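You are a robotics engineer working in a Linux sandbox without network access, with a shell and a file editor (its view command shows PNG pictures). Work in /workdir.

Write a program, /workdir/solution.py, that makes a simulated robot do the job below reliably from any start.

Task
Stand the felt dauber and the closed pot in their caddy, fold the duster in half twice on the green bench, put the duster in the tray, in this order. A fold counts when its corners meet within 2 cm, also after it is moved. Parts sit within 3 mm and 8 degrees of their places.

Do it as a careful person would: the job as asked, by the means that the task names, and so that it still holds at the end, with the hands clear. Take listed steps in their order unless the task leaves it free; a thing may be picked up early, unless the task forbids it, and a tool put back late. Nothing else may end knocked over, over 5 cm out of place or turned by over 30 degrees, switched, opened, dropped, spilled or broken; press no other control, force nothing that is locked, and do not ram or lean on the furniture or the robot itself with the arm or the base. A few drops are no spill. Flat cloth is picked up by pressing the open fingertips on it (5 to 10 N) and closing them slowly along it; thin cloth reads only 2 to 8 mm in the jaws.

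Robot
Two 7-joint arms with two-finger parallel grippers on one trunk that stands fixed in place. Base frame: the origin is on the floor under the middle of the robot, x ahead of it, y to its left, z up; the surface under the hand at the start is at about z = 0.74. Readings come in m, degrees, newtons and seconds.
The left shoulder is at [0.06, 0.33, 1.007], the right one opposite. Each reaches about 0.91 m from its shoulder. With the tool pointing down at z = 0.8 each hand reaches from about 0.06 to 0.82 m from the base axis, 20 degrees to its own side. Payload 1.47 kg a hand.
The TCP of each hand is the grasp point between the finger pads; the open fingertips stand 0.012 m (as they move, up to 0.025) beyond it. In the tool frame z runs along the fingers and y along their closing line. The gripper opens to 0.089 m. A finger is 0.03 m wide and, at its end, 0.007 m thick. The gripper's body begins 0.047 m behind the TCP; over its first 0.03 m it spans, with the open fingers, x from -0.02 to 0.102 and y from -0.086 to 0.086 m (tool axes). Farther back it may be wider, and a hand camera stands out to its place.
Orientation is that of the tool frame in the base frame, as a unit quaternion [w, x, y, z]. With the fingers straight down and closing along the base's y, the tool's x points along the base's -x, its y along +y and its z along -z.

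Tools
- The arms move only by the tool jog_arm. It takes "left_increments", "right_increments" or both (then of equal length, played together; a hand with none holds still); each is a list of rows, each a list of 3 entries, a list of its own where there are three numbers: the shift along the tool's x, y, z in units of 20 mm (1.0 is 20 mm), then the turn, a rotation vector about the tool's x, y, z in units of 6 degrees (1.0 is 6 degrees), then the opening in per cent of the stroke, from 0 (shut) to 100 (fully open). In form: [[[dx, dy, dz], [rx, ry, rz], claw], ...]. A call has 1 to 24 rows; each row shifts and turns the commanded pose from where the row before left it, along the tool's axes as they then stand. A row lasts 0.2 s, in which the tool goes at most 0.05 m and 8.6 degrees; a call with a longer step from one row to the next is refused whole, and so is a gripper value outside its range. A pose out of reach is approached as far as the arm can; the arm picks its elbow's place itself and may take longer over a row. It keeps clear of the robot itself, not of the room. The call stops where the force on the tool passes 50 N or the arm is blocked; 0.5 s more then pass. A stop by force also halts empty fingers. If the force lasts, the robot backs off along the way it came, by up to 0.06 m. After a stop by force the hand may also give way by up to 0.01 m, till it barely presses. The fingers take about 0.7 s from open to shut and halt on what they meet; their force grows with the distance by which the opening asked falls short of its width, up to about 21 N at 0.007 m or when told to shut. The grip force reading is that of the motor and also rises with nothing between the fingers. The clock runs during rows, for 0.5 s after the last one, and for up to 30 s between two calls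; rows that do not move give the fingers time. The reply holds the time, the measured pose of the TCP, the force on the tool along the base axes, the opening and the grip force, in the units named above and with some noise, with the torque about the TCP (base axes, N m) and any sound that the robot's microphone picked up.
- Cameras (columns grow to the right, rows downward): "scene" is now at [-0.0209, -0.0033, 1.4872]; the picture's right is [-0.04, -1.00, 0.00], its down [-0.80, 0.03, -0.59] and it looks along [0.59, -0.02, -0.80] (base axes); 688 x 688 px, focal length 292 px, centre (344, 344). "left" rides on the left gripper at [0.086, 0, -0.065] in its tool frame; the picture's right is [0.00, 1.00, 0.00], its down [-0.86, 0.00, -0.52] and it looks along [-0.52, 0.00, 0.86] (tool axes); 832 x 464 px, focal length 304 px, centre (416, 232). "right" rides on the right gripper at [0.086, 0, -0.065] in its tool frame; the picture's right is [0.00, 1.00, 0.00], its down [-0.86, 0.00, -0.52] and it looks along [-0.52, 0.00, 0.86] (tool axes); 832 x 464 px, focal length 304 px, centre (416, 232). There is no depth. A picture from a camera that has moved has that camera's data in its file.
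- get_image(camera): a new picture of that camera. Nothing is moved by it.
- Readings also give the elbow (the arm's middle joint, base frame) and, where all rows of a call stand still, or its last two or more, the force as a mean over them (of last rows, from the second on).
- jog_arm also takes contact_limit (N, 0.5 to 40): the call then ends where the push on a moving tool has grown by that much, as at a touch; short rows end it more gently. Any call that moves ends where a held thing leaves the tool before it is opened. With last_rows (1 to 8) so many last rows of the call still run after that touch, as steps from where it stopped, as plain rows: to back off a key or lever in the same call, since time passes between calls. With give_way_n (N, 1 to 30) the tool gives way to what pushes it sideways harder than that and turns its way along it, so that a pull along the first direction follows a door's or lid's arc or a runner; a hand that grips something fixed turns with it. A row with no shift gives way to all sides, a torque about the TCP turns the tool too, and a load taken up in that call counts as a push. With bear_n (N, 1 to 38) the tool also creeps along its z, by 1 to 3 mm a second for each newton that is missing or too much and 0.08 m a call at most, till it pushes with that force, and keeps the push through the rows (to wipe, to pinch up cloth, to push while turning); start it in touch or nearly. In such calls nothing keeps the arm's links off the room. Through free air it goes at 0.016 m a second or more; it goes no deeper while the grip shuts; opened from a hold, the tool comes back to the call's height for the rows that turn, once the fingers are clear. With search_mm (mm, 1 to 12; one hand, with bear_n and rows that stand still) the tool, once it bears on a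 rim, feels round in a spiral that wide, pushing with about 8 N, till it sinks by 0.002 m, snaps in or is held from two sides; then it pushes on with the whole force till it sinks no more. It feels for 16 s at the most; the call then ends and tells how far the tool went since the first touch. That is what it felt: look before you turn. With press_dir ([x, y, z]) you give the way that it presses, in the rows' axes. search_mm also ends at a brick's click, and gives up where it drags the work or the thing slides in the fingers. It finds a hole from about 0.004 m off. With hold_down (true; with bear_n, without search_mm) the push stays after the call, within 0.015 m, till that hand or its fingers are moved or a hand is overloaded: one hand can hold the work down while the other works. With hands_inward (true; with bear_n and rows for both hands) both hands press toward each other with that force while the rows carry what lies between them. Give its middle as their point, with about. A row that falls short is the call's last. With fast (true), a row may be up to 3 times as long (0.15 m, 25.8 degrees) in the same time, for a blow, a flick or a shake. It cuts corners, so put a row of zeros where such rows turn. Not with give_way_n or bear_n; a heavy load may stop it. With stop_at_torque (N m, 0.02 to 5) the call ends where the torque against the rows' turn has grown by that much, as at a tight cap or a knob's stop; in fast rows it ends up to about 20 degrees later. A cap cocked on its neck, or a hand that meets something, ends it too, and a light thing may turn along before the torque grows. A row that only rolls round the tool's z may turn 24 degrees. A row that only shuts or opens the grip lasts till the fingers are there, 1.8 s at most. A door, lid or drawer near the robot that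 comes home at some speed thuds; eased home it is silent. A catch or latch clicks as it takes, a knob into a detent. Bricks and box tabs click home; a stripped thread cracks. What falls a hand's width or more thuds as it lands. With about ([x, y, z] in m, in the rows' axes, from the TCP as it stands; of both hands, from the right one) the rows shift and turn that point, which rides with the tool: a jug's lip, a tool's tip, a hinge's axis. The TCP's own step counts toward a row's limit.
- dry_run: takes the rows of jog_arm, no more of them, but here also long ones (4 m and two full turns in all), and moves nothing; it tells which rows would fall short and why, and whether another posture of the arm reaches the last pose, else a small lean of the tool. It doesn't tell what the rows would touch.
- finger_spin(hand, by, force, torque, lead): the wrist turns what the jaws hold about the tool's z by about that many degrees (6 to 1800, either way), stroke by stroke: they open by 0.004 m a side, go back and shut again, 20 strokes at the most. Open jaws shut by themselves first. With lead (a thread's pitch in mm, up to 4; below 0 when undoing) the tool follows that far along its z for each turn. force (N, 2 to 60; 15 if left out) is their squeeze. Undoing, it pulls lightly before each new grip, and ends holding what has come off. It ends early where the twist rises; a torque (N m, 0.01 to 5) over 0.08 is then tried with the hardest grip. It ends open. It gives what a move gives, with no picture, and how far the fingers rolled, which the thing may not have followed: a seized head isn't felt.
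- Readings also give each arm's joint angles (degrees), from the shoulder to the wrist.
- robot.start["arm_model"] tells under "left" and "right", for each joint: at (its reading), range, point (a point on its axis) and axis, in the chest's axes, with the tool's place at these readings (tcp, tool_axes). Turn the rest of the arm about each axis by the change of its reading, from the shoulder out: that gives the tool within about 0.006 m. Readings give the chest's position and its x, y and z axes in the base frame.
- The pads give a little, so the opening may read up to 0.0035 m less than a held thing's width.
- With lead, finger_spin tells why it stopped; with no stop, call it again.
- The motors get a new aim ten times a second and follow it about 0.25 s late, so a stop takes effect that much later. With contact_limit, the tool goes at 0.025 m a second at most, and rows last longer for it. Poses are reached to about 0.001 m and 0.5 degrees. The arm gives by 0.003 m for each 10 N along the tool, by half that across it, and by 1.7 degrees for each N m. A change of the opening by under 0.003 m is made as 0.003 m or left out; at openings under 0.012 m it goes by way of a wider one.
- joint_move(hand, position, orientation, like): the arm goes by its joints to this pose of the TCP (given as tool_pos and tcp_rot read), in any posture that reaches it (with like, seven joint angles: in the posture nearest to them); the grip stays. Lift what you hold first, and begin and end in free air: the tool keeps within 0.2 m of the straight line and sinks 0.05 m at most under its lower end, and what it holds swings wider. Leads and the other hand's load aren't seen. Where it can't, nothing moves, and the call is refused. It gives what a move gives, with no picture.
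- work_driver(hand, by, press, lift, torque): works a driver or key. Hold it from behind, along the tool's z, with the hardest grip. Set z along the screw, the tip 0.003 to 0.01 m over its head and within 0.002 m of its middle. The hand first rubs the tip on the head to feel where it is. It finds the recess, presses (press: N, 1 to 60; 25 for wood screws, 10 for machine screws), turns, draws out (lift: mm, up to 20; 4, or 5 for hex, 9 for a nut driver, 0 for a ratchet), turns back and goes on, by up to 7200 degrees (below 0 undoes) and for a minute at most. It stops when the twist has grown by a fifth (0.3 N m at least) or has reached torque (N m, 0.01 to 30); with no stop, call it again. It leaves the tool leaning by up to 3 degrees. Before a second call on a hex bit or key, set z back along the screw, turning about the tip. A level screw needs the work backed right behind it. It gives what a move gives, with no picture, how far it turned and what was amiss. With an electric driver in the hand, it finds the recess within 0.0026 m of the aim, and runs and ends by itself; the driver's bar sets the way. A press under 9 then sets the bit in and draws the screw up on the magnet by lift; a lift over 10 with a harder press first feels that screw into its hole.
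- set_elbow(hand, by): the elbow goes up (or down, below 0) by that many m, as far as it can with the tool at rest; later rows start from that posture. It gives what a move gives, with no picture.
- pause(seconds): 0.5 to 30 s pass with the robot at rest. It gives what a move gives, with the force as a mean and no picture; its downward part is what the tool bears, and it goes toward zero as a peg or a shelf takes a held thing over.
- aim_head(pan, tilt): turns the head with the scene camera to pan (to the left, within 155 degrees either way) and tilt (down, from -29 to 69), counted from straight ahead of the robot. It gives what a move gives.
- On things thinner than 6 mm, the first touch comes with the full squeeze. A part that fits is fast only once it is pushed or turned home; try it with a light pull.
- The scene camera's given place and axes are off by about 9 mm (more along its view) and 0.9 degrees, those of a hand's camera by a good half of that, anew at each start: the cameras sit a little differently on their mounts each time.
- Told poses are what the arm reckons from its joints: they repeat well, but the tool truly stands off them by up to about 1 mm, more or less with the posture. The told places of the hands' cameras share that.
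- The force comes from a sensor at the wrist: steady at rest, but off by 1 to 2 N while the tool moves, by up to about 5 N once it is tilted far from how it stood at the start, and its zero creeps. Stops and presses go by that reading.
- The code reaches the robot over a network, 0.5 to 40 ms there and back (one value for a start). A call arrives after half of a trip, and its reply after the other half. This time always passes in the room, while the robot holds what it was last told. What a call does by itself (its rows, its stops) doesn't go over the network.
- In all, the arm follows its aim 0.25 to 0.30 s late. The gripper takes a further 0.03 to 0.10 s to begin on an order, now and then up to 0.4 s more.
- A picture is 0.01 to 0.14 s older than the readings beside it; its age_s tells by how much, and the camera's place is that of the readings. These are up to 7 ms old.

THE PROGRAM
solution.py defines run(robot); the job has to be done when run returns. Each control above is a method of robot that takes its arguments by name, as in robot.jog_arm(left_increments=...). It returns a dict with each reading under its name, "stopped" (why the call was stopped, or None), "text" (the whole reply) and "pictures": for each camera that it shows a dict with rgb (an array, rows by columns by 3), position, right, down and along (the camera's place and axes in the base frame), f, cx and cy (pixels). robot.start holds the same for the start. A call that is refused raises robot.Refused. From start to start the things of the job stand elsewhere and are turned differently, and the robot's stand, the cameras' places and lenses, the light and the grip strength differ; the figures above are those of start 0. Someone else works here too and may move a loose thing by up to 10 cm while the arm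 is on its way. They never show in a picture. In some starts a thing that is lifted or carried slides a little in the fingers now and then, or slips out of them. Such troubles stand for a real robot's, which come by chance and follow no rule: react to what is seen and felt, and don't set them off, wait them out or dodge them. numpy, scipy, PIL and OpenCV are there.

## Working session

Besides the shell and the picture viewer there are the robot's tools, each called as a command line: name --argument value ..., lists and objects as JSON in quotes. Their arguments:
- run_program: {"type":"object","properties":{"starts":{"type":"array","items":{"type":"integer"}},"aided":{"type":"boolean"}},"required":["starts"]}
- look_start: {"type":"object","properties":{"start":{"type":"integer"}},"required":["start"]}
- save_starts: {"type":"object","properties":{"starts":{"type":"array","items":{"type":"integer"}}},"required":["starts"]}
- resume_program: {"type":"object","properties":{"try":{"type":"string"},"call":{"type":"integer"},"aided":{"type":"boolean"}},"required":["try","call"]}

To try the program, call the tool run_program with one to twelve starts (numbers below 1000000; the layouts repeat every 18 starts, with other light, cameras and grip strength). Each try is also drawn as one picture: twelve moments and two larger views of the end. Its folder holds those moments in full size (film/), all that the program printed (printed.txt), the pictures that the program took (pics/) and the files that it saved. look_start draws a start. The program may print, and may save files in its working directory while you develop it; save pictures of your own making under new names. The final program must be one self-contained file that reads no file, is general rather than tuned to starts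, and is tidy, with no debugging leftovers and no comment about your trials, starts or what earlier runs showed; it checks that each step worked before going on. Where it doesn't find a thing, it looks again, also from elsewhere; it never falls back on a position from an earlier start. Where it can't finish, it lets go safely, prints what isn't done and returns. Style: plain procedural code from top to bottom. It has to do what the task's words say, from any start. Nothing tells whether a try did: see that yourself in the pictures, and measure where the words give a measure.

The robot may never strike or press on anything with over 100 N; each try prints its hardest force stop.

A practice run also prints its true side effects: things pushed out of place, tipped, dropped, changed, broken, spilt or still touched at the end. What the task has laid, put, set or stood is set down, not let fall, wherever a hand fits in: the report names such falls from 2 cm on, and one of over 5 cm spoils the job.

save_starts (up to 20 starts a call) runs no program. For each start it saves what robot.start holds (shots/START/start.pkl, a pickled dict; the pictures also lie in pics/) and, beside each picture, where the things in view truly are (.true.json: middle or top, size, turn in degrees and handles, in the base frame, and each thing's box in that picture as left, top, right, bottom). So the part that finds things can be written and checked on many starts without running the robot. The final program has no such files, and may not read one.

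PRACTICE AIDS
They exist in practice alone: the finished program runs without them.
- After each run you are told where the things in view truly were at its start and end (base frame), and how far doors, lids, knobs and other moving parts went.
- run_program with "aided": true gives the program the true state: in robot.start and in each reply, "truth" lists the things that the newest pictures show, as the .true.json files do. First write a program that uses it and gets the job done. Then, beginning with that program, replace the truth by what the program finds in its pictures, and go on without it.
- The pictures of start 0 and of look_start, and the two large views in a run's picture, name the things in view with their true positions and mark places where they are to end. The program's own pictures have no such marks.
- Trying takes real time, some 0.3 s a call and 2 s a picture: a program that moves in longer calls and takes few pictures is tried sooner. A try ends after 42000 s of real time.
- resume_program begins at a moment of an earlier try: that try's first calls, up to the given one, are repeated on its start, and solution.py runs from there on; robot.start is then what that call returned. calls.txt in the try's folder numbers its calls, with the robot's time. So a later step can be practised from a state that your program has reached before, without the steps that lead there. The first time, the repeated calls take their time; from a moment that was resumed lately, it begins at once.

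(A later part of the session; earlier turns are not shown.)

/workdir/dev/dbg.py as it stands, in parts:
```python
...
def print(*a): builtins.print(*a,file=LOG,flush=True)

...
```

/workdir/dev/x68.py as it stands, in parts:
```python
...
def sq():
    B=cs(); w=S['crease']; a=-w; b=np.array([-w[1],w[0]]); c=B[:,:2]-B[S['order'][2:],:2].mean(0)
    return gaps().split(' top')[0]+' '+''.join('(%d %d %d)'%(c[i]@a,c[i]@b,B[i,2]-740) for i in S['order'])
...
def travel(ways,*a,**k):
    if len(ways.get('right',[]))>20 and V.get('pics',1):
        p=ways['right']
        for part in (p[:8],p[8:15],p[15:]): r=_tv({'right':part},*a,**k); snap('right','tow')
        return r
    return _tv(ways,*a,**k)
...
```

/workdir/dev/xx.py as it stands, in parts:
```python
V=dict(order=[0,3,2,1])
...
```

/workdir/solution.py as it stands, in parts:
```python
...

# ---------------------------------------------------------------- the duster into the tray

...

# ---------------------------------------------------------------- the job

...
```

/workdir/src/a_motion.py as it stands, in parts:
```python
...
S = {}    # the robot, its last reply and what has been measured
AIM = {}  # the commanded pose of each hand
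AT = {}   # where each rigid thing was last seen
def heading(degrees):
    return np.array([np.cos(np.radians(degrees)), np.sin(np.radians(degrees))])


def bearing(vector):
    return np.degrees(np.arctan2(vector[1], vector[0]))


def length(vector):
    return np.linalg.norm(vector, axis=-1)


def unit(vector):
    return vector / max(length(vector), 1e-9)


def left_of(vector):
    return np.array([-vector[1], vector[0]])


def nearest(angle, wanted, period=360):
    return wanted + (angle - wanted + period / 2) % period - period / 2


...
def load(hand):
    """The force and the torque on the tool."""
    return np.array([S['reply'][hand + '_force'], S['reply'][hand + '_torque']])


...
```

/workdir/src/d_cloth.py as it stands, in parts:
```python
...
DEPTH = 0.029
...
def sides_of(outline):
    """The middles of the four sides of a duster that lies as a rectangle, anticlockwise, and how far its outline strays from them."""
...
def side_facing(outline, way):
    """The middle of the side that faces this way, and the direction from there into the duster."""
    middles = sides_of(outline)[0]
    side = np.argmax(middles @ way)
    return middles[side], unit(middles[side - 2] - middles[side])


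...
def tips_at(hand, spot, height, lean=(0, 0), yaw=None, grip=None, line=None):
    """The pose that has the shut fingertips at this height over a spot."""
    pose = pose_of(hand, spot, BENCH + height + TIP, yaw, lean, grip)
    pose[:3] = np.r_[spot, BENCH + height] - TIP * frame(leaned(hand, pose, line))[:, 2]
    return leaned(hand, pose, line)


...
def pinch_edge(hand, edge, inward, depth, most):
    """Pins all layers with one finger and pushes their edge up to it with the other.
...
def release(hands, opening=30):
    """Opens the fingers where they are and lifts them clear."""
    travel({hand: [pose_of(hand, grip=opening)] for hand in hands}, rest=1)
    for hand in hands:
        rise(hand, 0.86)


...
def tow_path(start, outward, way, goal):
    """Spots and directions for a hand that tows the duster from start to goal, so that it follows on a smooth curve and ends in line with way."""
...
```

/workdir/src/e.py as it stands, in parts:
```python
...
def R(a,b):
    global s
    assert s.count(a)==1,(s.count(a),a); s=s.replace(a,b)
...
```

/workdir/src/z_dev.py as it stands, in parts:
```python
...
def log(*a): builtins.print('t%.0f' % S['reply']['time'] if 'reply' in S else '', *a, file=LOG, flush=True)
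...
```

```bash
cd /workdir/src; cat z_dev.py; cd ../dev; cat x68.py rs.sh lg.sh eh.py sm.sh b6.py
```

```text
# ================= development hooks
import functools, builtins, traceback, time
LOG = open('log.txt', 'w')
def log(*a): builtins.print('t%.0f' % S['reply']['time'] if 'reply' in S else '', *a, file=LOG, flush=True)
TN = {'dauber': 'felt dauber', 'lying dauber': 'felt dauber', 'pot': 'turned pot', 'lid': 'turned lid'}
TRUE = {}
def _upd(r):
    t = r.get('truth')
    if isinstance(t, dict): t = t.get('things', t)
    for x in t or []: TRUE[x['name']] = x
def mm(v): return '(' + ' '.join('%.0f' % (1000 * x) for x in v) + ')'
def tpos(name):
    t = TRUE.get(TN.get(name, name))
    return None if t is None else np.array((t.get('centre') or t['top'])[:2])
def tstate(name):
    t = TRUE.get(TN.get(name, name))
    return '' if t is None or 'foot_top_z' not in t else '%s foot %.1f tilt %s' % (mm(t['centre'][:2]), t['foot_top_z'][0] * 1000, t['tilt'])
def gaps():
    t = TRUE.get('duster')
    if t is None: return ''
    C = np.array(t['own_corners']); d = lambda i, j: np.linalg.norm(C[i] - C[j]) * 1000
    g = sorted([d(0, 1), d(2, 3), d(0, 3), d(1, 2), d(0, 2), d(1, 3)])
    return 'gap %s top %.0f ' % ('%.0f' % g[-1] if g[-1] < 100 else '%.0f,%.0f' % tuple(g[:2]), t['top_z'] * 1000 - 740) + ''.join(mm(c - [0, 0, 0.74]) for c in C)
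class Spy:
    def __init__(self, r): self.r = r; self.start = r.start; self.Refused = r.Refused; _upd(r.start)
    def __getattr__(self, k):
        f = getattr(self.r, k)
        def g(**kw):
            try: r = f(**kw)
            except self.Refused as e: log('  REFUSED', k, str(e)[:150]); raise
            _upd(r)
            if kw.get('bear_n') == 10 and len(kw.get('left_increments') or kw['right_increments']) == 10: S['wlog'] = min(r['left_grip_width'], r['right_grip_width'])
            if k == 'get_image': S['pic'] = r['pictures'][kw['camera']]
            if r.get('stopped') and 'as much as was asked' not in r['stopped']: log('  STOP', k, r['stopped'][:160])
            if 'out of reach' in r.get('text', ''): log('  SHORT', [l[-90:] for l in r['text'].split('\n') if 'out of reach' in l][:1], {h: AIM[h].round(2).tolist() for h in SIDE if h + '_increments' in kw})
            if 'search_mm' in kw: log('  SEARCH from', [mm(pos(h)) for h in SIDE if h + '_increments' in kw])
            return r
        return g
def hook(name, after):
    if name not in globals(): return
    f = globals()[name]
    @functools.wraps(f)
    def g(*a, **k):
        r = f(*a, **k)
        try: after(r, *a, **k)
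        except Exception: log('hook', name, traceback.format_exc()[-300:])
        return r
    globals()[name] = g
def _find(r, view, name, *a, **k):
    t = tpos(name)
    log(' find', name, None if r is None else '%s %.0f sc%.2f err%s' % (mm(r[:2]), r[3], match(view, name, r), mm(r[:2] - t) if t is not None else ''), tstate(name) if r is None or (t is not None and length(r[:2] - t) > 0.004) else '')
hook('find', _find)
hook('swing', lambda r, h, p: r or log('  NOSWING', h, p.round(2).tolist()))
for _n in ('pick', 'carry', 'insert', 'seated'):
    hook(_n, lambda r, h, name, *a, _n=_n: log(_n, h, name, r, mm(pos(h)), 'w%.1f' % (width(h) * 1000), 'F', np.round(S['reply'][h + '_force']).tolist(), tstate(name)))
hook('stow', lambda r, name: log('STOW', name, r))
hook('find_bench', lambda r, v: log('bench', mm(r), mm(np.array(TRUE['green bench']['top'][:2]) + [-0.34, 0.64]) if 'green bench' in TRUE else ''))
import pickle
DBG = []; DATA = []
def tile(im, tag):
    cv2.putText(im, str(tag), (4, 16), 0, 0.5, (255, 255, 255), 1)
    DBG.append(im)
    r = DBG + [np.zeros_like(im)] * (-len(DBG) % 6)
    cv2.imwrite('dbg.jpg', np.vstack([np.hstack(r[k:k + 6]) for k in range(0, len(r), 6)]))
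def _trace(r, view, centre, z):
    if r is None: return log(' trace None')
    c = (r.min(0) + r.max(0)) / 2; half = 0.2 if np.ptp(r, axis=0).max() > 0.22 else 0.125; cell = half / 150
    im = np.ascontiguousarray(chart(view, S['pic']['rgb'], c, half, z, cell)[0][:300, :300][::-1, ::-1, ::-1])
    px = lambda p: tuple(int(round(v)) for v in (299 - (p[:2] - c + half) / cell)[::-1])
    t = TRUE.get('duster')
    for k, q in enumerate(np.array(t['own_corners']) if t else []):
        cv2.circle(im, px(q), 2, (255, 0, 0), 1); cv2.putText(im, str(k), px(q), 0, 0.45, (255, 60, 60), 1)
    S.setdefault('in vain', []); S.setdefault('hem', np.zeros(2)); e = best_edge(r)
    if e: cv2.line(im, px(r[e[0][0]]), px(r[e[1][0]]), (0, 0, 255), 1)
    m, stray = sides_of(r)
    txt = 'A%.2f %.0fx%.0f s%.0f' % (area(r) / EDGE ** 2, *(1000 * np.sort(length(m[:2] - m[2:]))), 1000 * stray)
    S['k'] = len(DATA); tile(im, 't%.0f ' % S['reply']['time'] + txt); log('T', txt, gaps() if area(r) < 0.06 and stray < 0.04 else '')
    DATA.append(dict(view={k: view[k] for k in ('at', 'axes')}, rgb=S['pic']['rgb'], outline=r, truth=t, time=S['reply']['time'], green={h: S[h + ' green'] for h in SIDE}, AT=dict(AT), corner=S['corner'], AIM=dict(AIM), S={k: v for k, v in S.items() if k not in ('robot', 'reply', 'pic', 'view')}))
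    pickle.dump(DATA, open('data.pkl', 'wb'))
hook('trace_duster', _trace)
def state(): return ' | '.join('%s w%.1f' % (mm(pos(h)), width(h) * 1000) for h in SIDE)
hook('pinch_edge', lambda r, h, *a: log('EDGE%.0f' % (1000 * a[2]), '%.1f>%.1f' % (1000 * (r or 0), 1000 * width(h))))
hook('pinch', lambda r, hands, *a: log(' pinch', r, [round(1000 * width(h), 1) for h in hands]))
for _n in ('lift_pair', 'hover_pair', 'straddle', 'abandon', 'drape'):
    hook(_n, lambda r, *a, _n=_n, **k: r or log(' ' + _n, r, state()))
def mark(tag): log('   ', tag, gaps().split('top')[-1])
hook('stretch', lambda r: log('  span', r and round(r * 1000), [round(width(h) * 1000, 1) for h in SIDE]))
for _n in ('spread', 'tug', 'shake_out', 'fold_sheet', 'fold_strip', 'pat', 'comb', 'centre_up', 'draw_in', 'lay_in_tray', 'do_job'):
    hook(_n, lambda r, *a, _n=_n, **k: log(_n.upper(), '' if r is None else r, gaps().split(' top')[0] if _n in ('comb',) else k.get('over') and 'OVER' or ''))
CL = []
def _stag(r, o):
    log('STAG %.0f' % (1000 * length(r)), mm([-r @ -left_of(S['crease']), -r @ S['crease']]), gaps().split(' top')[0])
    hand = 'left' if AIM['left'][2] < AIM['right'][2] else 'right'
    CL.append(dict(hand=hand, view=S['lastview'], rgb=S['pic']['rgb'], outline=o, truth=TRUE.get('duster'), crease=S['crease'], green={h: S[h + ' green'] for h in SIDE}, AT=dict(AT), old=r, time=S['reply']['time']))
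    pickle.dump(CL, open('close.pkl', 'wb'))
hook('stagger', _stag)
hook('look', lambda r, h: S.update(lastview={k: r[k] for k in ('at', 'axes')}))
hook('mark_out', lambda r: log('patch', mm(S['patch']), mm(S['corner'])))
_run = run
def run(robot):
    try: _run(Spy(robot))
    except Exception: log(traceback.format_exc()); raise
hook('pinch_layers', lambda r, hands, f: log('HELD' if r else 'UNDO', *['%.1f' % (1000 * width(h)) for h in hands]))
hook('gather', lambda r, hands, f: log(' gather', *['%s%.1f' % (h[0], 1000 * width(h)) for h in hands]))
globals().update(V)
def cs(): return np.array(TRUE['duster']['own_corners'])*1000
def sq():
    B=cs(); w=S['crease']; a=-w; b=np.array([-w[1],w[0]]); c=B[:,:2]-B[S['order'][2:],:2].mean(0)
    return gaps().split(' top')[0]+' '+''.join('(%d %d %d)'%(c[i]@a,c[i]@b,B[i,2]-740) for i in S['order'])
_pe=pinch_edge
def pinch_edge(h,*a):
    r=_pe(h,*a); snap(h,'grip'); log('HELD',sq()); return r
_tv=travel
def travel(ways,*a,**k):
    if len(ways.get('right',[]))>20 and V.get('pics',1):
        p=ways['right']
        for part in (p[:8],p[8:15],p[15:]): r=_tv({'right':part},*a,**k); snap('right','tow')
        return r
    return _tv(ways,*a,**k)
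def experiment():
    o=see_duster(S['patch']+[-0.06,0.08],0.97); S['order']=V.get('order') or np.argsort(-cs()[:,2]); log('START',sq())
    lay_in_tray(o); log('AFTER',sq())
#!/bin/sh
# rs.sh RUN K experiment 'assignments'
cd /workdir/dev; (echo "$4"; cat xs.py $3) > xx.py; python3 resume.py $1 $2 xx.py
R=$(ls -d /workdir/runs/* | tail -1); grep -E "STAG|^t[0-9]* [A-Z_]{4,}| g[0-9]| gather|more|Error|STOP|SHORT|REFUSED|NOSWING| pinch" $R/log.txt | cut -c6-130
python3 - $R <<'PY'
import sys,cv2,os,numpy as np
R=sys.argv[1]; ims=[cv2.imread(R+'/'+n) for n in ('snap.jpg','dbg.jpg') if os.path.exists(R+'/'+n)]
W=1200; cv2.imwrite('/workdir/dev/v.jpg',np.vstack([cv2.resize(i,(W,i.shape[0]*W//i.shape[1])) for i in ims]))
PY
import re
s=open('d_cloth.py').read()
def R(a,b):
    global s
    assert s.count(a)==1,(s.count(a),a); s=s.replace(a,b)
def FN(name,new):
    global s
    m=re.search(r'^def %s\(.*?(?=^(def |# ---)|\Z)'%name,s,re.S|re.M); s=s[:m.start()]+(new.strip('\n')+'\n\n\n' if new else '')+s[m.end():]
cd /workdir/runs; for d in $1_*; do echo -n "== ${d#*start} "; grep -E "STAG|^t[0-9]* [A-Z_]{4,}|Error|REFUSED" $d/log.txt | grep -v STOW | sed -E 's/^t([0-9]+) FOLD_SHEET/|\1 F1/; s/^t([0-9]+) DO_JOB/END\1/; s/^t[0-9]+ +//; s/SPREAD +OVER/O/; s/SPREAD/S/; s/FOLD_STRIP */F2/; s/SHAKE_OUT/SH/; s/ gap /g/; s/STAG /E/; s/LIFT_IN False//;s/LIFT_IN True/IN/; s/LAY_IN_TRAY/LAY/; s/HELD /h/; s/UNDO /u/' | tr '\n' ' ' | tr -s ' '; grep -E "^t[0-9]+ T " $d/log.txt | tail -1 | grep -oE "gap [0-9,]+" | tr '\n' ' '; echo; done
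_lf = lay_flat
def lay_flat(o):
    if S.get('lifted') or S['reply']['time'] > 900: raise Over
    return _lf(o)
_sd = see_duster
def see_duster(*a):
    if S['reply']['time'] > 1100 and not S.get('folded'): raise Over
    return _sd(*a)
_fs = fold_strip
def fold_strip(o):
    S['folded'] = 1; S['v'] = int(o[0, 0] * 1e6) % 2; log('STRIP', gaps().split(' top')[0])
    return _fs(o)
def iron(hand, outline):
    edge, inward = side_facing(outline, -S['crease'])
    for aside in (0, 0.055):
        brush(hand, edge - aside * left_of(inward) + 0.095 * inward, -inward)
def press(hand, outline):
    edge, inward = side_facing(outline, -S['crease'])
    for aside in (0, 0.055):
        if straddle(hand, edge - aside * left_of(inward) + 0.036 * inward, left_of(inward), 0):
            touch([hand]); play({hand: [AIM[hand]] * 6}, bear_n=15)
    rise(hand, 0.86)
_pat = pat
def pat(o):
    log('BEFORE', 'iron' if S['v'] else 'pat', gaps().split(' top')[0]); return iron('left', o) if S['v'] else _pat(o)
_cm = corners_meet
def corners_meet(o):
    r = _cm(o) or (is_square(o) and from_tray(o) > 0.15 and not log('FORCED', gaps().split(' top')[0]))
    S['folded'] = r
    return r
def lay_in_tray(o):
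    S['lifted'] = 1
    if not lift_in(o): return False
    o = see_in_tray(); log('INTRAY', gaps().split(' top')[0])
    for f in (press, iron) if int(o[0, 0] * 1e6) % 2 else (iron, press):
        if is_square(o):
            f('right', o); o = see_in_tray(); log('AFTER', f.__name__, gaps().split(' top')[0])
    return _cm(o) and from_tray(o) < 0.1
_dj = do_job
def do_job():
    try: return _dj()
    except Over: return 'time'
```

```bash
cd /workdir/src; cat ../dev/eh.py - > e.py <<'E'
R("pinch_edge('right', edge, inward, DEPTH, 0.0085)","pinch_edge('right', edge, inward, DEPTH, 0.02)")
open('d_cloth.py','w').write(s)
E
python3 e.py; cd ../dev; cat xs.py resume.py; sh rs.sh 163_start259 7 x68.py "V=dict(order=[0,3,2,1],DEPTH=0.029)"
```

```text
SN=[]
def snap(hand,tag):
    p=S['robot'].get_image(camera=hand)['pictures'][hand]['rgb']
    im=cv2.convertScaleAbs(cv2.resize(np.ascontiguousarray(p[134:464,191:641,::-1]),(375,275)),alpha=1.4); cv2.putText(im,tag+' w%.1f'%(1000*width(hand)),(4,16),0,0.55,(255,255,255),1); SN.append(im)
    r=SN+[im*0]*(-len(SN)%4); cv2.imwrite('snap.jpg',np.vstack([np.hstack(r[k:k+4]) for k in range(0,len(r),4)]))
    log('  ',tag,'z%.1f'%(pos(hand)[2]*1000-765),'w%.1f'%(1000*width(hand)),load(hand).round(2).tolist(),gaps().split(' top')[0])
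def zoom(hand,tag):
    p=S['robot'].get_image(camera=hand)['pictures'][hand]['rgb']
    im=cv2.convertScaleAbs(cv2.resize(np.ascontiguousarray(p[205:315,341:491,::-1]),(375,275),interpolation=cv2.INTER_CUBIC),alpha=1.7); cv2.putText(im,tag+' w%.1f'%(1000*width(hand)),(4,16),0,0.55,(255,255,255),1); SN.append(im)
    r=SN+[im*0]*(-len(SN)%4); cv2.imwrite('snap.jpg',np.vstack([np.hstack(r[k:k+4]) for k in range(0,len(r),4)]))
# resume.py RUN K EXPERIMENT : builds a solution.py that goes on from the K-th look at the duster
from o2 import *
import pickle,re,os,base64
run_,k,exp=sys.argv[1],int(sys.argv[2]),sys.argv[3]
d='/workdir/runs/'+run_; D=pickle.load(open(d+'/data.pkl','rb'))[k]
if 'S' in D: st=D['S']; aim=D['AIM']
else:
    calib(d); s0,_=load0(int(run_.split('start')[1])%18); AT.update(D['AT']); S['corner']=D['corner']; mark_out()
    st={k:v for k,v in S.items() if k!='robot'}; st.update(model=s0['arm_model'],chest=np.array(s0['chest position']),trailing=np.zeros(2))
    aim={'left':np.r_[S['patch']+[0,0.09],1.12,270,0,0,100],'right':np.array([0.42,-0.56,1.06,-150,0,0,100])}
st['in vain']=[]
def plain(v): return {k:plain(x) for k,x in v.items()} if isinstance(v,dict) else ('np',v.tolist()) if isinstance(v,np.ndarray) else v
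code='''
array=np.array
def _un(v): return {k:_un(x) for k,x in v.items()} if isinstance(v,dict) else np.array(v[1]) if isinstance(v,tuple) and v[0]=='np' else v
def _run(robot):
    S.update(_un(%r)); AT.update(_un(%r)); AIM.update(_un(%r)); S['robot']=robot; S['reply']=robot.pause(seconds=0.5)
    experiment()
'''%(plain(st),plain(D['AT']),plain(aim))
open('/workdir/solution.py','w').write(''.join(open(f).read() for f in sorted(glob.glob('/workdir/src/[a-ez]_*.py')))+code+open('/workdir/dev/'+exp).read())
compile(open('/workdir/solution.py').read(),'s','exec')
print([l[:60] for l in open(d+'/calls.txt') if 'get_image' in l and abs(float(re.findall(r'[\d.]+',l)[1])-D['time'])<1.5])
['175 374.9 s get_image\n']
```

resume_program --try "163_start259" --call 175 --aided true

```text
start 259: the program ran to its end; ended at 420 s after 30 calls; force stops 0; side effects: none; picture: runs/176_start259/film.png
truly, at the start (base frame, m): caddy middle [0.339, -0.058, 0.748], turned 94.0 degrees; turned pot middle [0.253, -0.005, 0.759], turned 162.0 degrees; turned lid middle [0.343, -0.228, 0.756], turned 124.0 degrees; felt dauber middle [0.246, -0.236, 0.767], turned 8.0 degrees; duster middle [0.428, 0.191, 0.76], its own corners [[0.462, 0.236, 0.741], [0.516, 0.152, 0.756], [0.332, 0.146, 0.741], [0.406, 0.27, 0.742]], 26% lying open; green bench top [0.54, -0.27, 0.74], turned 180.0 degrees; tray top [0.563, -0.161, 0.745], turned -93.0 degrees; maple pillar middle [0.312, -0.323, 0.822], turned -90.0 degrees; vane wheel middle [0.478, -0.38, 0.763], turned -90.0 degrees; maple pillar middle [0.312, -0.371, 0.822], turned -90.0 degrees; maple pillar middle [0.312, -0.419, 0.822], turned -90.0 degrees; tray middle [0.563, -0.161, 0.755], turned -93.0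 degrees; maple pillar middle [0.312, -0.467, 0.822], turned -90.0 degrees; red candle middle [0.258, -0.323, 0.78], turned -90.0 degrees; red candle middle [0.258, -0.371, 0.78], turned -90.0 degrees; pillar rack middle [0.285, -0.395, 0.752], turned -90.0 degrees
truly, at the end (base frame, m): caddy middle [0.339, -0.058, 0.748], turned 94.0 degrees; turned pot middle [0.253, -0.005, 0.759], turned 162.0 degrees; turned lid middle [0.343, -0.228, 0.756], turned 124.0 degrees; felt dauber middle [0.246, -0.236, 0.767], turned 8.0 degrees; duster middle [0.571, -0.154, 0.748], its own corners [[0.659, -0.106, 0.746], [0.646, -0.084, 0.746], [0.648, -0.085, 0.746], [0.652, -0.086, 0.747]], 27% lying open; green bench top [0.54, -0.27, 0.74], turned 180.0 degrees; tray top [0.563, -0.161, 0.745], turned -93.0 degrees; tray middle [0.563, -0.161, 0.755], turned -93.0 degrees; red tape gun middle [0.404, 0.5, 0.769], turned 0.0 degrees; postal carton right wall middle [0.38, 0.67, 0.744], turned to 2.0 degrees (shut 90.0, open 0.0); postal carton back wall middle [0.38, 0.7, 0.751], turned to 178.0 degrees (shut 90.0, open 0.0); postal carton back top flap middle [0.469, 0.7, 0.751], turned to 0.0 degrees (shut 90.0, open 0.0); postal carton back bottom flap middle [0.291, 0.7, 0.751], turned to 0.0 degrees (shut 90.0, open 0.0); vane wheel middle [0.478, -0.38, 0.763], turned -90.0 degrees; maple pillar middle [0.312, -0.323, 0.822], turned -90.0 degrees; carton leaflet middle [0.749, 0.745, 0.873], turned -90.0 degrees
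truly, parts that move: postal carton right bottom flap turns from 90 (shut) to 0 (open) degrees: -0 at the start, -0 to -0 on the way, -0 at the end; postal carton back bottom flap turns from 90 (shut) to 0 (open) degrees: 0 at the start, 0 to 0 on the way, 0 at the end; postal carton front bottom flap turns from 90 (shut) to 0 (open) degrees: 0 at the start, 0 to 0 on the way, 0 at the end; postal carton right wall turns from 90 (shut) to 0 (open) degrees: 2 at the start, 2 to 2 on the way, 2 at the end; postal carton back wall turns from 90 (shut) to 0 (open) degrees: 178 at the start, 178 to 178 on the way, 178 at the end; postal carton back top flap turns from 90 (shut) to 0 (open) degrees: 0 at the start, 0 to 0 on the way, 0 at the end
```

```bash
cd /workdir/dev; sh lg.sh
```

```text
START gap 7 (-4 4 3)(-2 4 2)(0 1 1)(0 -1 1)
EDGE29 9.5>9.5
HELD gap 9 (-6 5 2)(-2 3 2)(0 1 1)(0 -1 1)
DRAW_IN True 
STAG 20 (-6 18) gap 26
LAY_IN_TRAY False 
AFTER gap 26 (-20 13 6)(-1 5 7)(0 1 6)(0 -1 6)
```

View /workdir/dev/v.jpg

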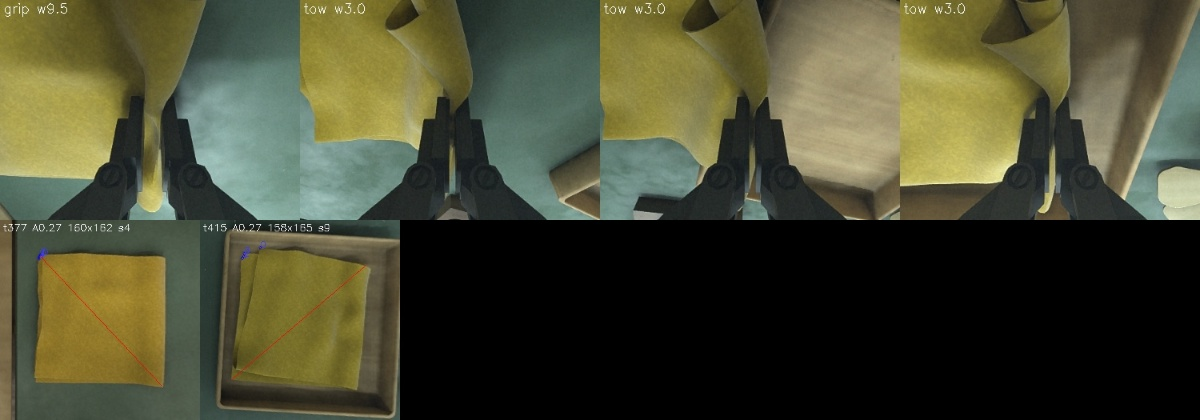

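```bash
cd /workdir/dev; cat x68.py - > x69.py <<'E'
def draw_in(outline):
    edge, inward = side_facing(outline, S['crease']); middle = sides_of(outline)[0].mean(0)
    side = -left_of(inward); A, L, D = V.get('A', 0), V.get('L', 0), V.get('D', 0.029)
    if V.get('corner'):
        out = unit(-inward + V['corner'] * side); edge2 = middle + out * ((outline - middle) @ out).max(); inw = -out
    else: edge2, inw = edge + A * side, inward
    turn = nearest(nearest(AT['tray'][3], V.get('end', -90), 90) - bearing(-inward), 0)
    if not pinch_edge('right', edge2, inw, D, 0.02): return False
    g = edge2 + D * inw - middle; outward = unit(g); way = heading(bearing(g) + turn)
    goal = AT['tray'][:2] + length(g) * way
    spots, ways = tow_path(AIM['right'][:2], outward, way, goal)
    d = nearest(bearing(ways.T) - bearing(outward), 0); yaws = AIM['right'][3] + d
    H = V.get('H', 0.05)
    heights = np.minimum(np.interp(length(spots - goal), [0, 0.02, 0.06], [0.014, 0.035, H]), 0.02 + 0.5 * length(spots - spots[0]))
    leans = np.minimum(np.interp(length(spots - goal), [0, 0.04], [min(L, 25), L]), 10 + 1500 * length(spots - spots[0]))
    arrived = travel({'right': [tips_at('right', s, h, l * heading(bearing(inw) + dd), yaw=y) for s, h, y, l, dd in zip(spots, heights, yaws, leans, d)]}, 0.015)
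    log('ARRIVED', sq())
    S['crease'] = heading(bearing(-inward) + turn)
    release(['right'], 25)
    return arrived
E
sh rs.sh 163_start259 7 x69.py "V=dict(order=[0,3,2,1],A=0.05,L=0)"
```

```text
['175 374.9 s get_image\n']
```

resume_program --try "163_start259" --call 175 --aided true

```text
start 259: the program ran to its end; ended at 419 s after 28 calls; force stops 0; side effects: none; picture: runs/177_start259/film.png
truly, at the start (base frame, m): caddy middle [0.339, -0.058, 0.748], turned 94.0 degrees; turned pot middle [0.253, -0.005, 0.759], turned 162.0 degrees; turned lid middle [0.343, -0.228, 0.756], turned 124.0 degrees; felt dauber middle [0.246, -0.236, 0.767], turned 8.0 degrees; duster middle [0.428, 0.191, 0.76], its own corners [[0.462, 0.236, 0.741], [0.516, 0.152, 0.756], [0.332, 0.146, 0.741], [0.406, 0.27, 0.742]], 26% lying open; green bench top [0.54, -0.27, 0.74], turned 180.0 degrees; tray top [0.563, -0.161, 0.745], turned -93.0 degrees; maple pillar middle [0.312, -0.323, 0.822], turned -90.0 degrees; vane wheel middle [0.478, -0.38, 0.763], turned -90.0 degrees; maple pillar middle [0.312, -0.371, 0.822], turned -90.0 degrees; maple pillar middle [0.312, -0.419, 0.822], turned -90.0 degrees; tray middle [0.563, -0.161, 0.755], turned -93.0 degrees; maple pillar middle [0.312, -0.467, 0.822], turned -90.0 degrees; red candle middle [0.258, -0.323, 0.78], turned -90.0 degrees; red candle middle [0.258, -0.371, 0.78], turned -90.0 degrees; pillar rack middle [0.285, -0.395, 0.752], turned -90.0 degrees
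truly, at the end (base frame, m): caddy middle [0.339, -0.058, 0.748], turned 94.0 degrees; turned pot middle [0.253, -0.005, 0.759], turned 162.0 degrees; turned lid middle [0.343, -0.228, 0.756], turned 124.0 degrees; felt dauber middle [0.246, -0.236, 0.767], turned 8.0 degrees; duster middle [0.555, -0.148, 0.749], its own corners [[0.64, -0.091, 0.746], [0.601, -0.064, 0.76], [0.603, -0.064, 0.765], [0.607, -0.064, 0.767]], 28% lying open; green bench top [0.54, -0.27, 0.74], turned 180.0 degrees; tray top [0.563, -0.161, 0.745], turned -93.0 degrees; tray middle [0.563, -0.161, 0.755], turned -93.0 degrees; red tape gun middle [0.404, 0.5, 0.769], turned 0.0 degrees; postal carton right wall middle [0.38, 0.67, 0.744], turned to 2.0 degrees (shut 90.0, open 0.0); vane wheel middle [0.478, -0.38, 0.763], turned -90.0 degrees; postal carton back wall middle [0.38, 0.7, 0.751], turned to 178.0 degrees (shut 90.0, open 0.0); postal carton back top flap middle [0.469, 0.7, 0.751], turned to 0.0 degrees (shut 90.0, open 0.0); maple pillar middle [0.312, -0.323, 0.822], turned -90.0 degrees; postal carton back bottom flap middle [0.291, 0.7, 0.751], turned to 0.0 degrees (shut 90.0, open 0.0); maple pillar middle [0.312, -0.371, 0.822], turned -90.0 degrees
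truly, parts that move: postal carton right bottom flap turns from 90 (shut) to 0 (open) degrees: -0 at the start, -0 to -0 on the way, -0 at the end; postal carton back bottom flap turns from 90 (shut) to 0 (open) degrees: 0 at the start, 0 to 0 on the way, 0 at the end; postal carton front bottom flap turns from 90 (shut) to 0 (open) degrees: 0 at the start, 0 to 0 on the way, 0 at the end; postal carton right wall turns from 90 (shut) to 0 (open) degrees: 2 at the start, 2 to 2 on the way, 2 at the end; postal carton back wall turns from 90 (shut) to 0 (open) degrees: 178 at the start, 178 to 178 on the way, 178 at the end; postal carton back top flap turns from 90 (shut) to 0 (open) degrees: 0 at the start, 0 to 0 on the way, 0 at the end
```

```bash
cd /workdir/dev; sh lg.sh; cp v.jpg v1.jpg; sh rs.sh 163_start259 7 x69.py "V=dict(order=[0,3,2,1],A=0,L=38)"
```

```text
START gap 7 (-4 4 3)(-2 4 2)(0 1 1)(0 -1 1)
EDGE29 3.4>3.4
HELD gap 29 (-22 18 1)(-1 4 3)(0 1 1)(0 -1 1)
ARRIVED gap 51 (-29 37 6)(0 4 27)(0 1 25)(0 -1 20)
LAY_IN_TRAY False 
AFTER gap 50 (-24 39 6)(0 4 27)(0 0 25)(0 0 20)
['175 374.9 s get_image\n']
```

resume_program --try "163_start259" --call 175 --aided true

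```text
start 259: the program ran to its end; ended at 422 s after 30 calls; force stops 0; side effects: none; picture: runs/178_start259/film.png
truly, at the start (base frame, m): caddy middle [0.339, -0.058, 0.748], turned 94.0 degrees; turned pot middle [0.253, -0.005, 0.759], turned 162.0 degrees; turned lid middle [0.343, -0.228, 0.756], turned 124.0 degrees; felt dauber middle [0.246, -0.236, 0.767], turned 8.0 degrees; duster middle [0.428, 0.191, 0.76], its own corners [[0.462, 0.236, 0.741], [0.516, 0.152, 0.756], [0.332, 0.146, 0.741], [0.406, 0.27, 0.742]], 26% lying open; green bench top [0.54, -0.27, 0.74], turned 180.0 degrees; tray top [0.563, -0.161, 0.745], turned -93.0 degrees; maple pillar middle [0.312, -0.323, 0.822], turned -90.0 degrees; vane wheel middle [0.478, -0.38, 0.763], turned -90.0 degrees; maple pillar middle [0.312, -0.371, 0.822], turned -90.0 degrees; maple pillar middle [0.312, -0.419, 0.822], turned -90.0 degrees; tray middle [0.563, -0.161, 0.755], turned -93.0 degrees; maple pillar middle [0.312, -0.467, 0.822], turned -90.0 degrees; red candle middle [0.258, -0.323, 0.78], turned -90.0 degrees; red candle middle [0.258, -0.371, 0.78], turned -90.0 degrees; pillar rack middle [0.285, -0.395, 0.752], turned -90.0 degrees
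truly, at the end (base frame, m): caddy middle [0.339, -0.058, 0.748], turned 94.0 degrees; turned pot middle [0.253, -0.005, 0.759], turned 162.0 degrees; turned lid middle [0.343, -0.228, 0.756], turned 124.0 degrees; felt dauber middle [0.246, -0.236, 0.767], turned 8.0 degrees; duster middle [0.567, -0.156, 0.748], its own corners [[0.653, -0.1, 0.746], [0.632, -0.077, 0.746], [0.634, -0.077, 0.746], [0.637, -0.077, 0.747]], 27% lying open; green bench top [0.54, -0.27, 0.74], turned 180.0 degrees; tray top [0.563, -0.161, 0.745], turned -93.0 degrees; tray middle [0.563, -0.161, 0.755], turned -93.0 degrees; red tape gun middle [0.404, 0.5, 0.769], turned 0.0 degrees; postal carton right wall middle [0.38, 0.67, 0.744], turned to 2.0 degrees (shut 90.0, open 0.0); postal carton back wall middle [0.38, 0.7, 0.751], turned to 178.0 degrees (shut 90.0, open 0.0); postal carton back top flap middle [0.469, 0.7, 0.751], turned to 0.0 degrees (shut 90.0, open 0.0); postal carton back bottom flap middle [0.291, 0.7, 0.751], turned to 0.0 degrees (shut 90.0, open 0.0); vane wheel middle [0.478, -0.38, 0.763], turned -90.0 degrees; maple pillar middle [0.312, -0.323, 0.822], turned -90.0 degrees; carton leaflet middle [0.749, 0.745, 0.873], turned -90.0 degrees
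truly, parts that move: postal carton right bottom flap turns from 90 (shut) to 0 (open) degrees: -0 at the start, -0 to -0 on the way, -0 at the end; postal carton back bottom flap turns from 90 (shut) to 0 (open) degrees: 0 at the start, 0 to 0 on the way, 0 at the end; postal carton front bottom flap turns from 90 (shut) to 0 (open) degrees: 0 at the start, 0 to 0 on the way, 0 at the end; postal carton right top flap turns from 90 (shut) to 0 (open) degrees: -0 at the start, -0 to -0 on the way, -0 at the end; postal carton back top flap turns from 90 (shut) to 0 (open) degrees: 0 at the start, 0 to 0 on the way, 0 at the end; postal carton back wall turns from 90 (shut) to 0 (open) degrees: 178 at the start, 178 to 178 on the way, 178 at the end; postal carton right wall turns from 90 (shut) to 0 (open) degrees: 2 at the start, 2 to 2 on the way, 2 at the end
```

```bash
cd /workdir/dev; sh lg.sh; python3 -c "
import cv2,numpy as np
cv2.imwrite('v.jpg',np.vstack([cv2.imread('v1.jpg'),cv2.imread('v.jpg')]))"
```

```text
START gap 7 (-4 4 3)(-2 4 2)(0 1 1)(0 -1 1)
EDGE29 9.5>9.5
HELD gap 10 (-6 7 2)(-2 4 2)(0 1 1)(0 -1 1)
ARRIVED gap 31 (-23 20 6)(0 4 7)(0 1 6)(0 -1 6)
STAG 30 (-22 20) gap 31
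LAY_IN_TRAY False 
AFTER gap 31 (-21 21 6)(0 3 7)(0 0 6)(0 0 6)
```

View /workdir/dev/v.jpg

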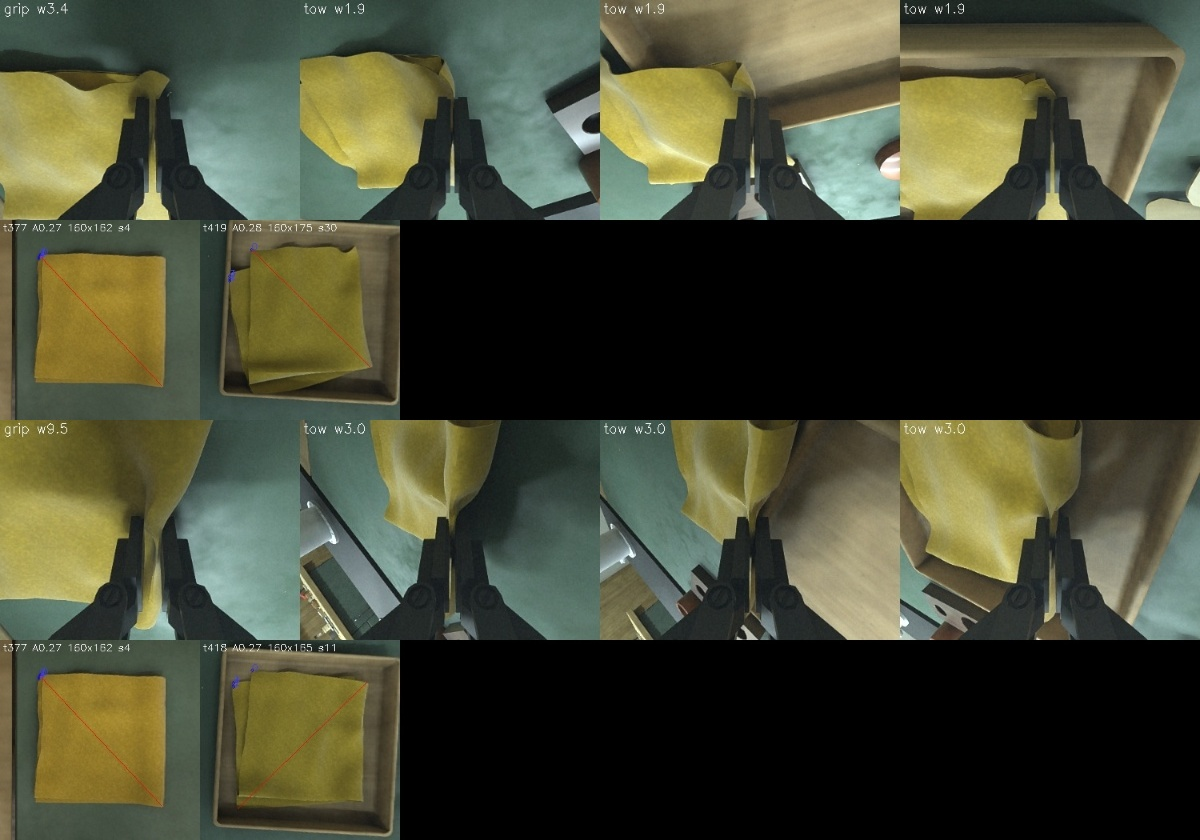

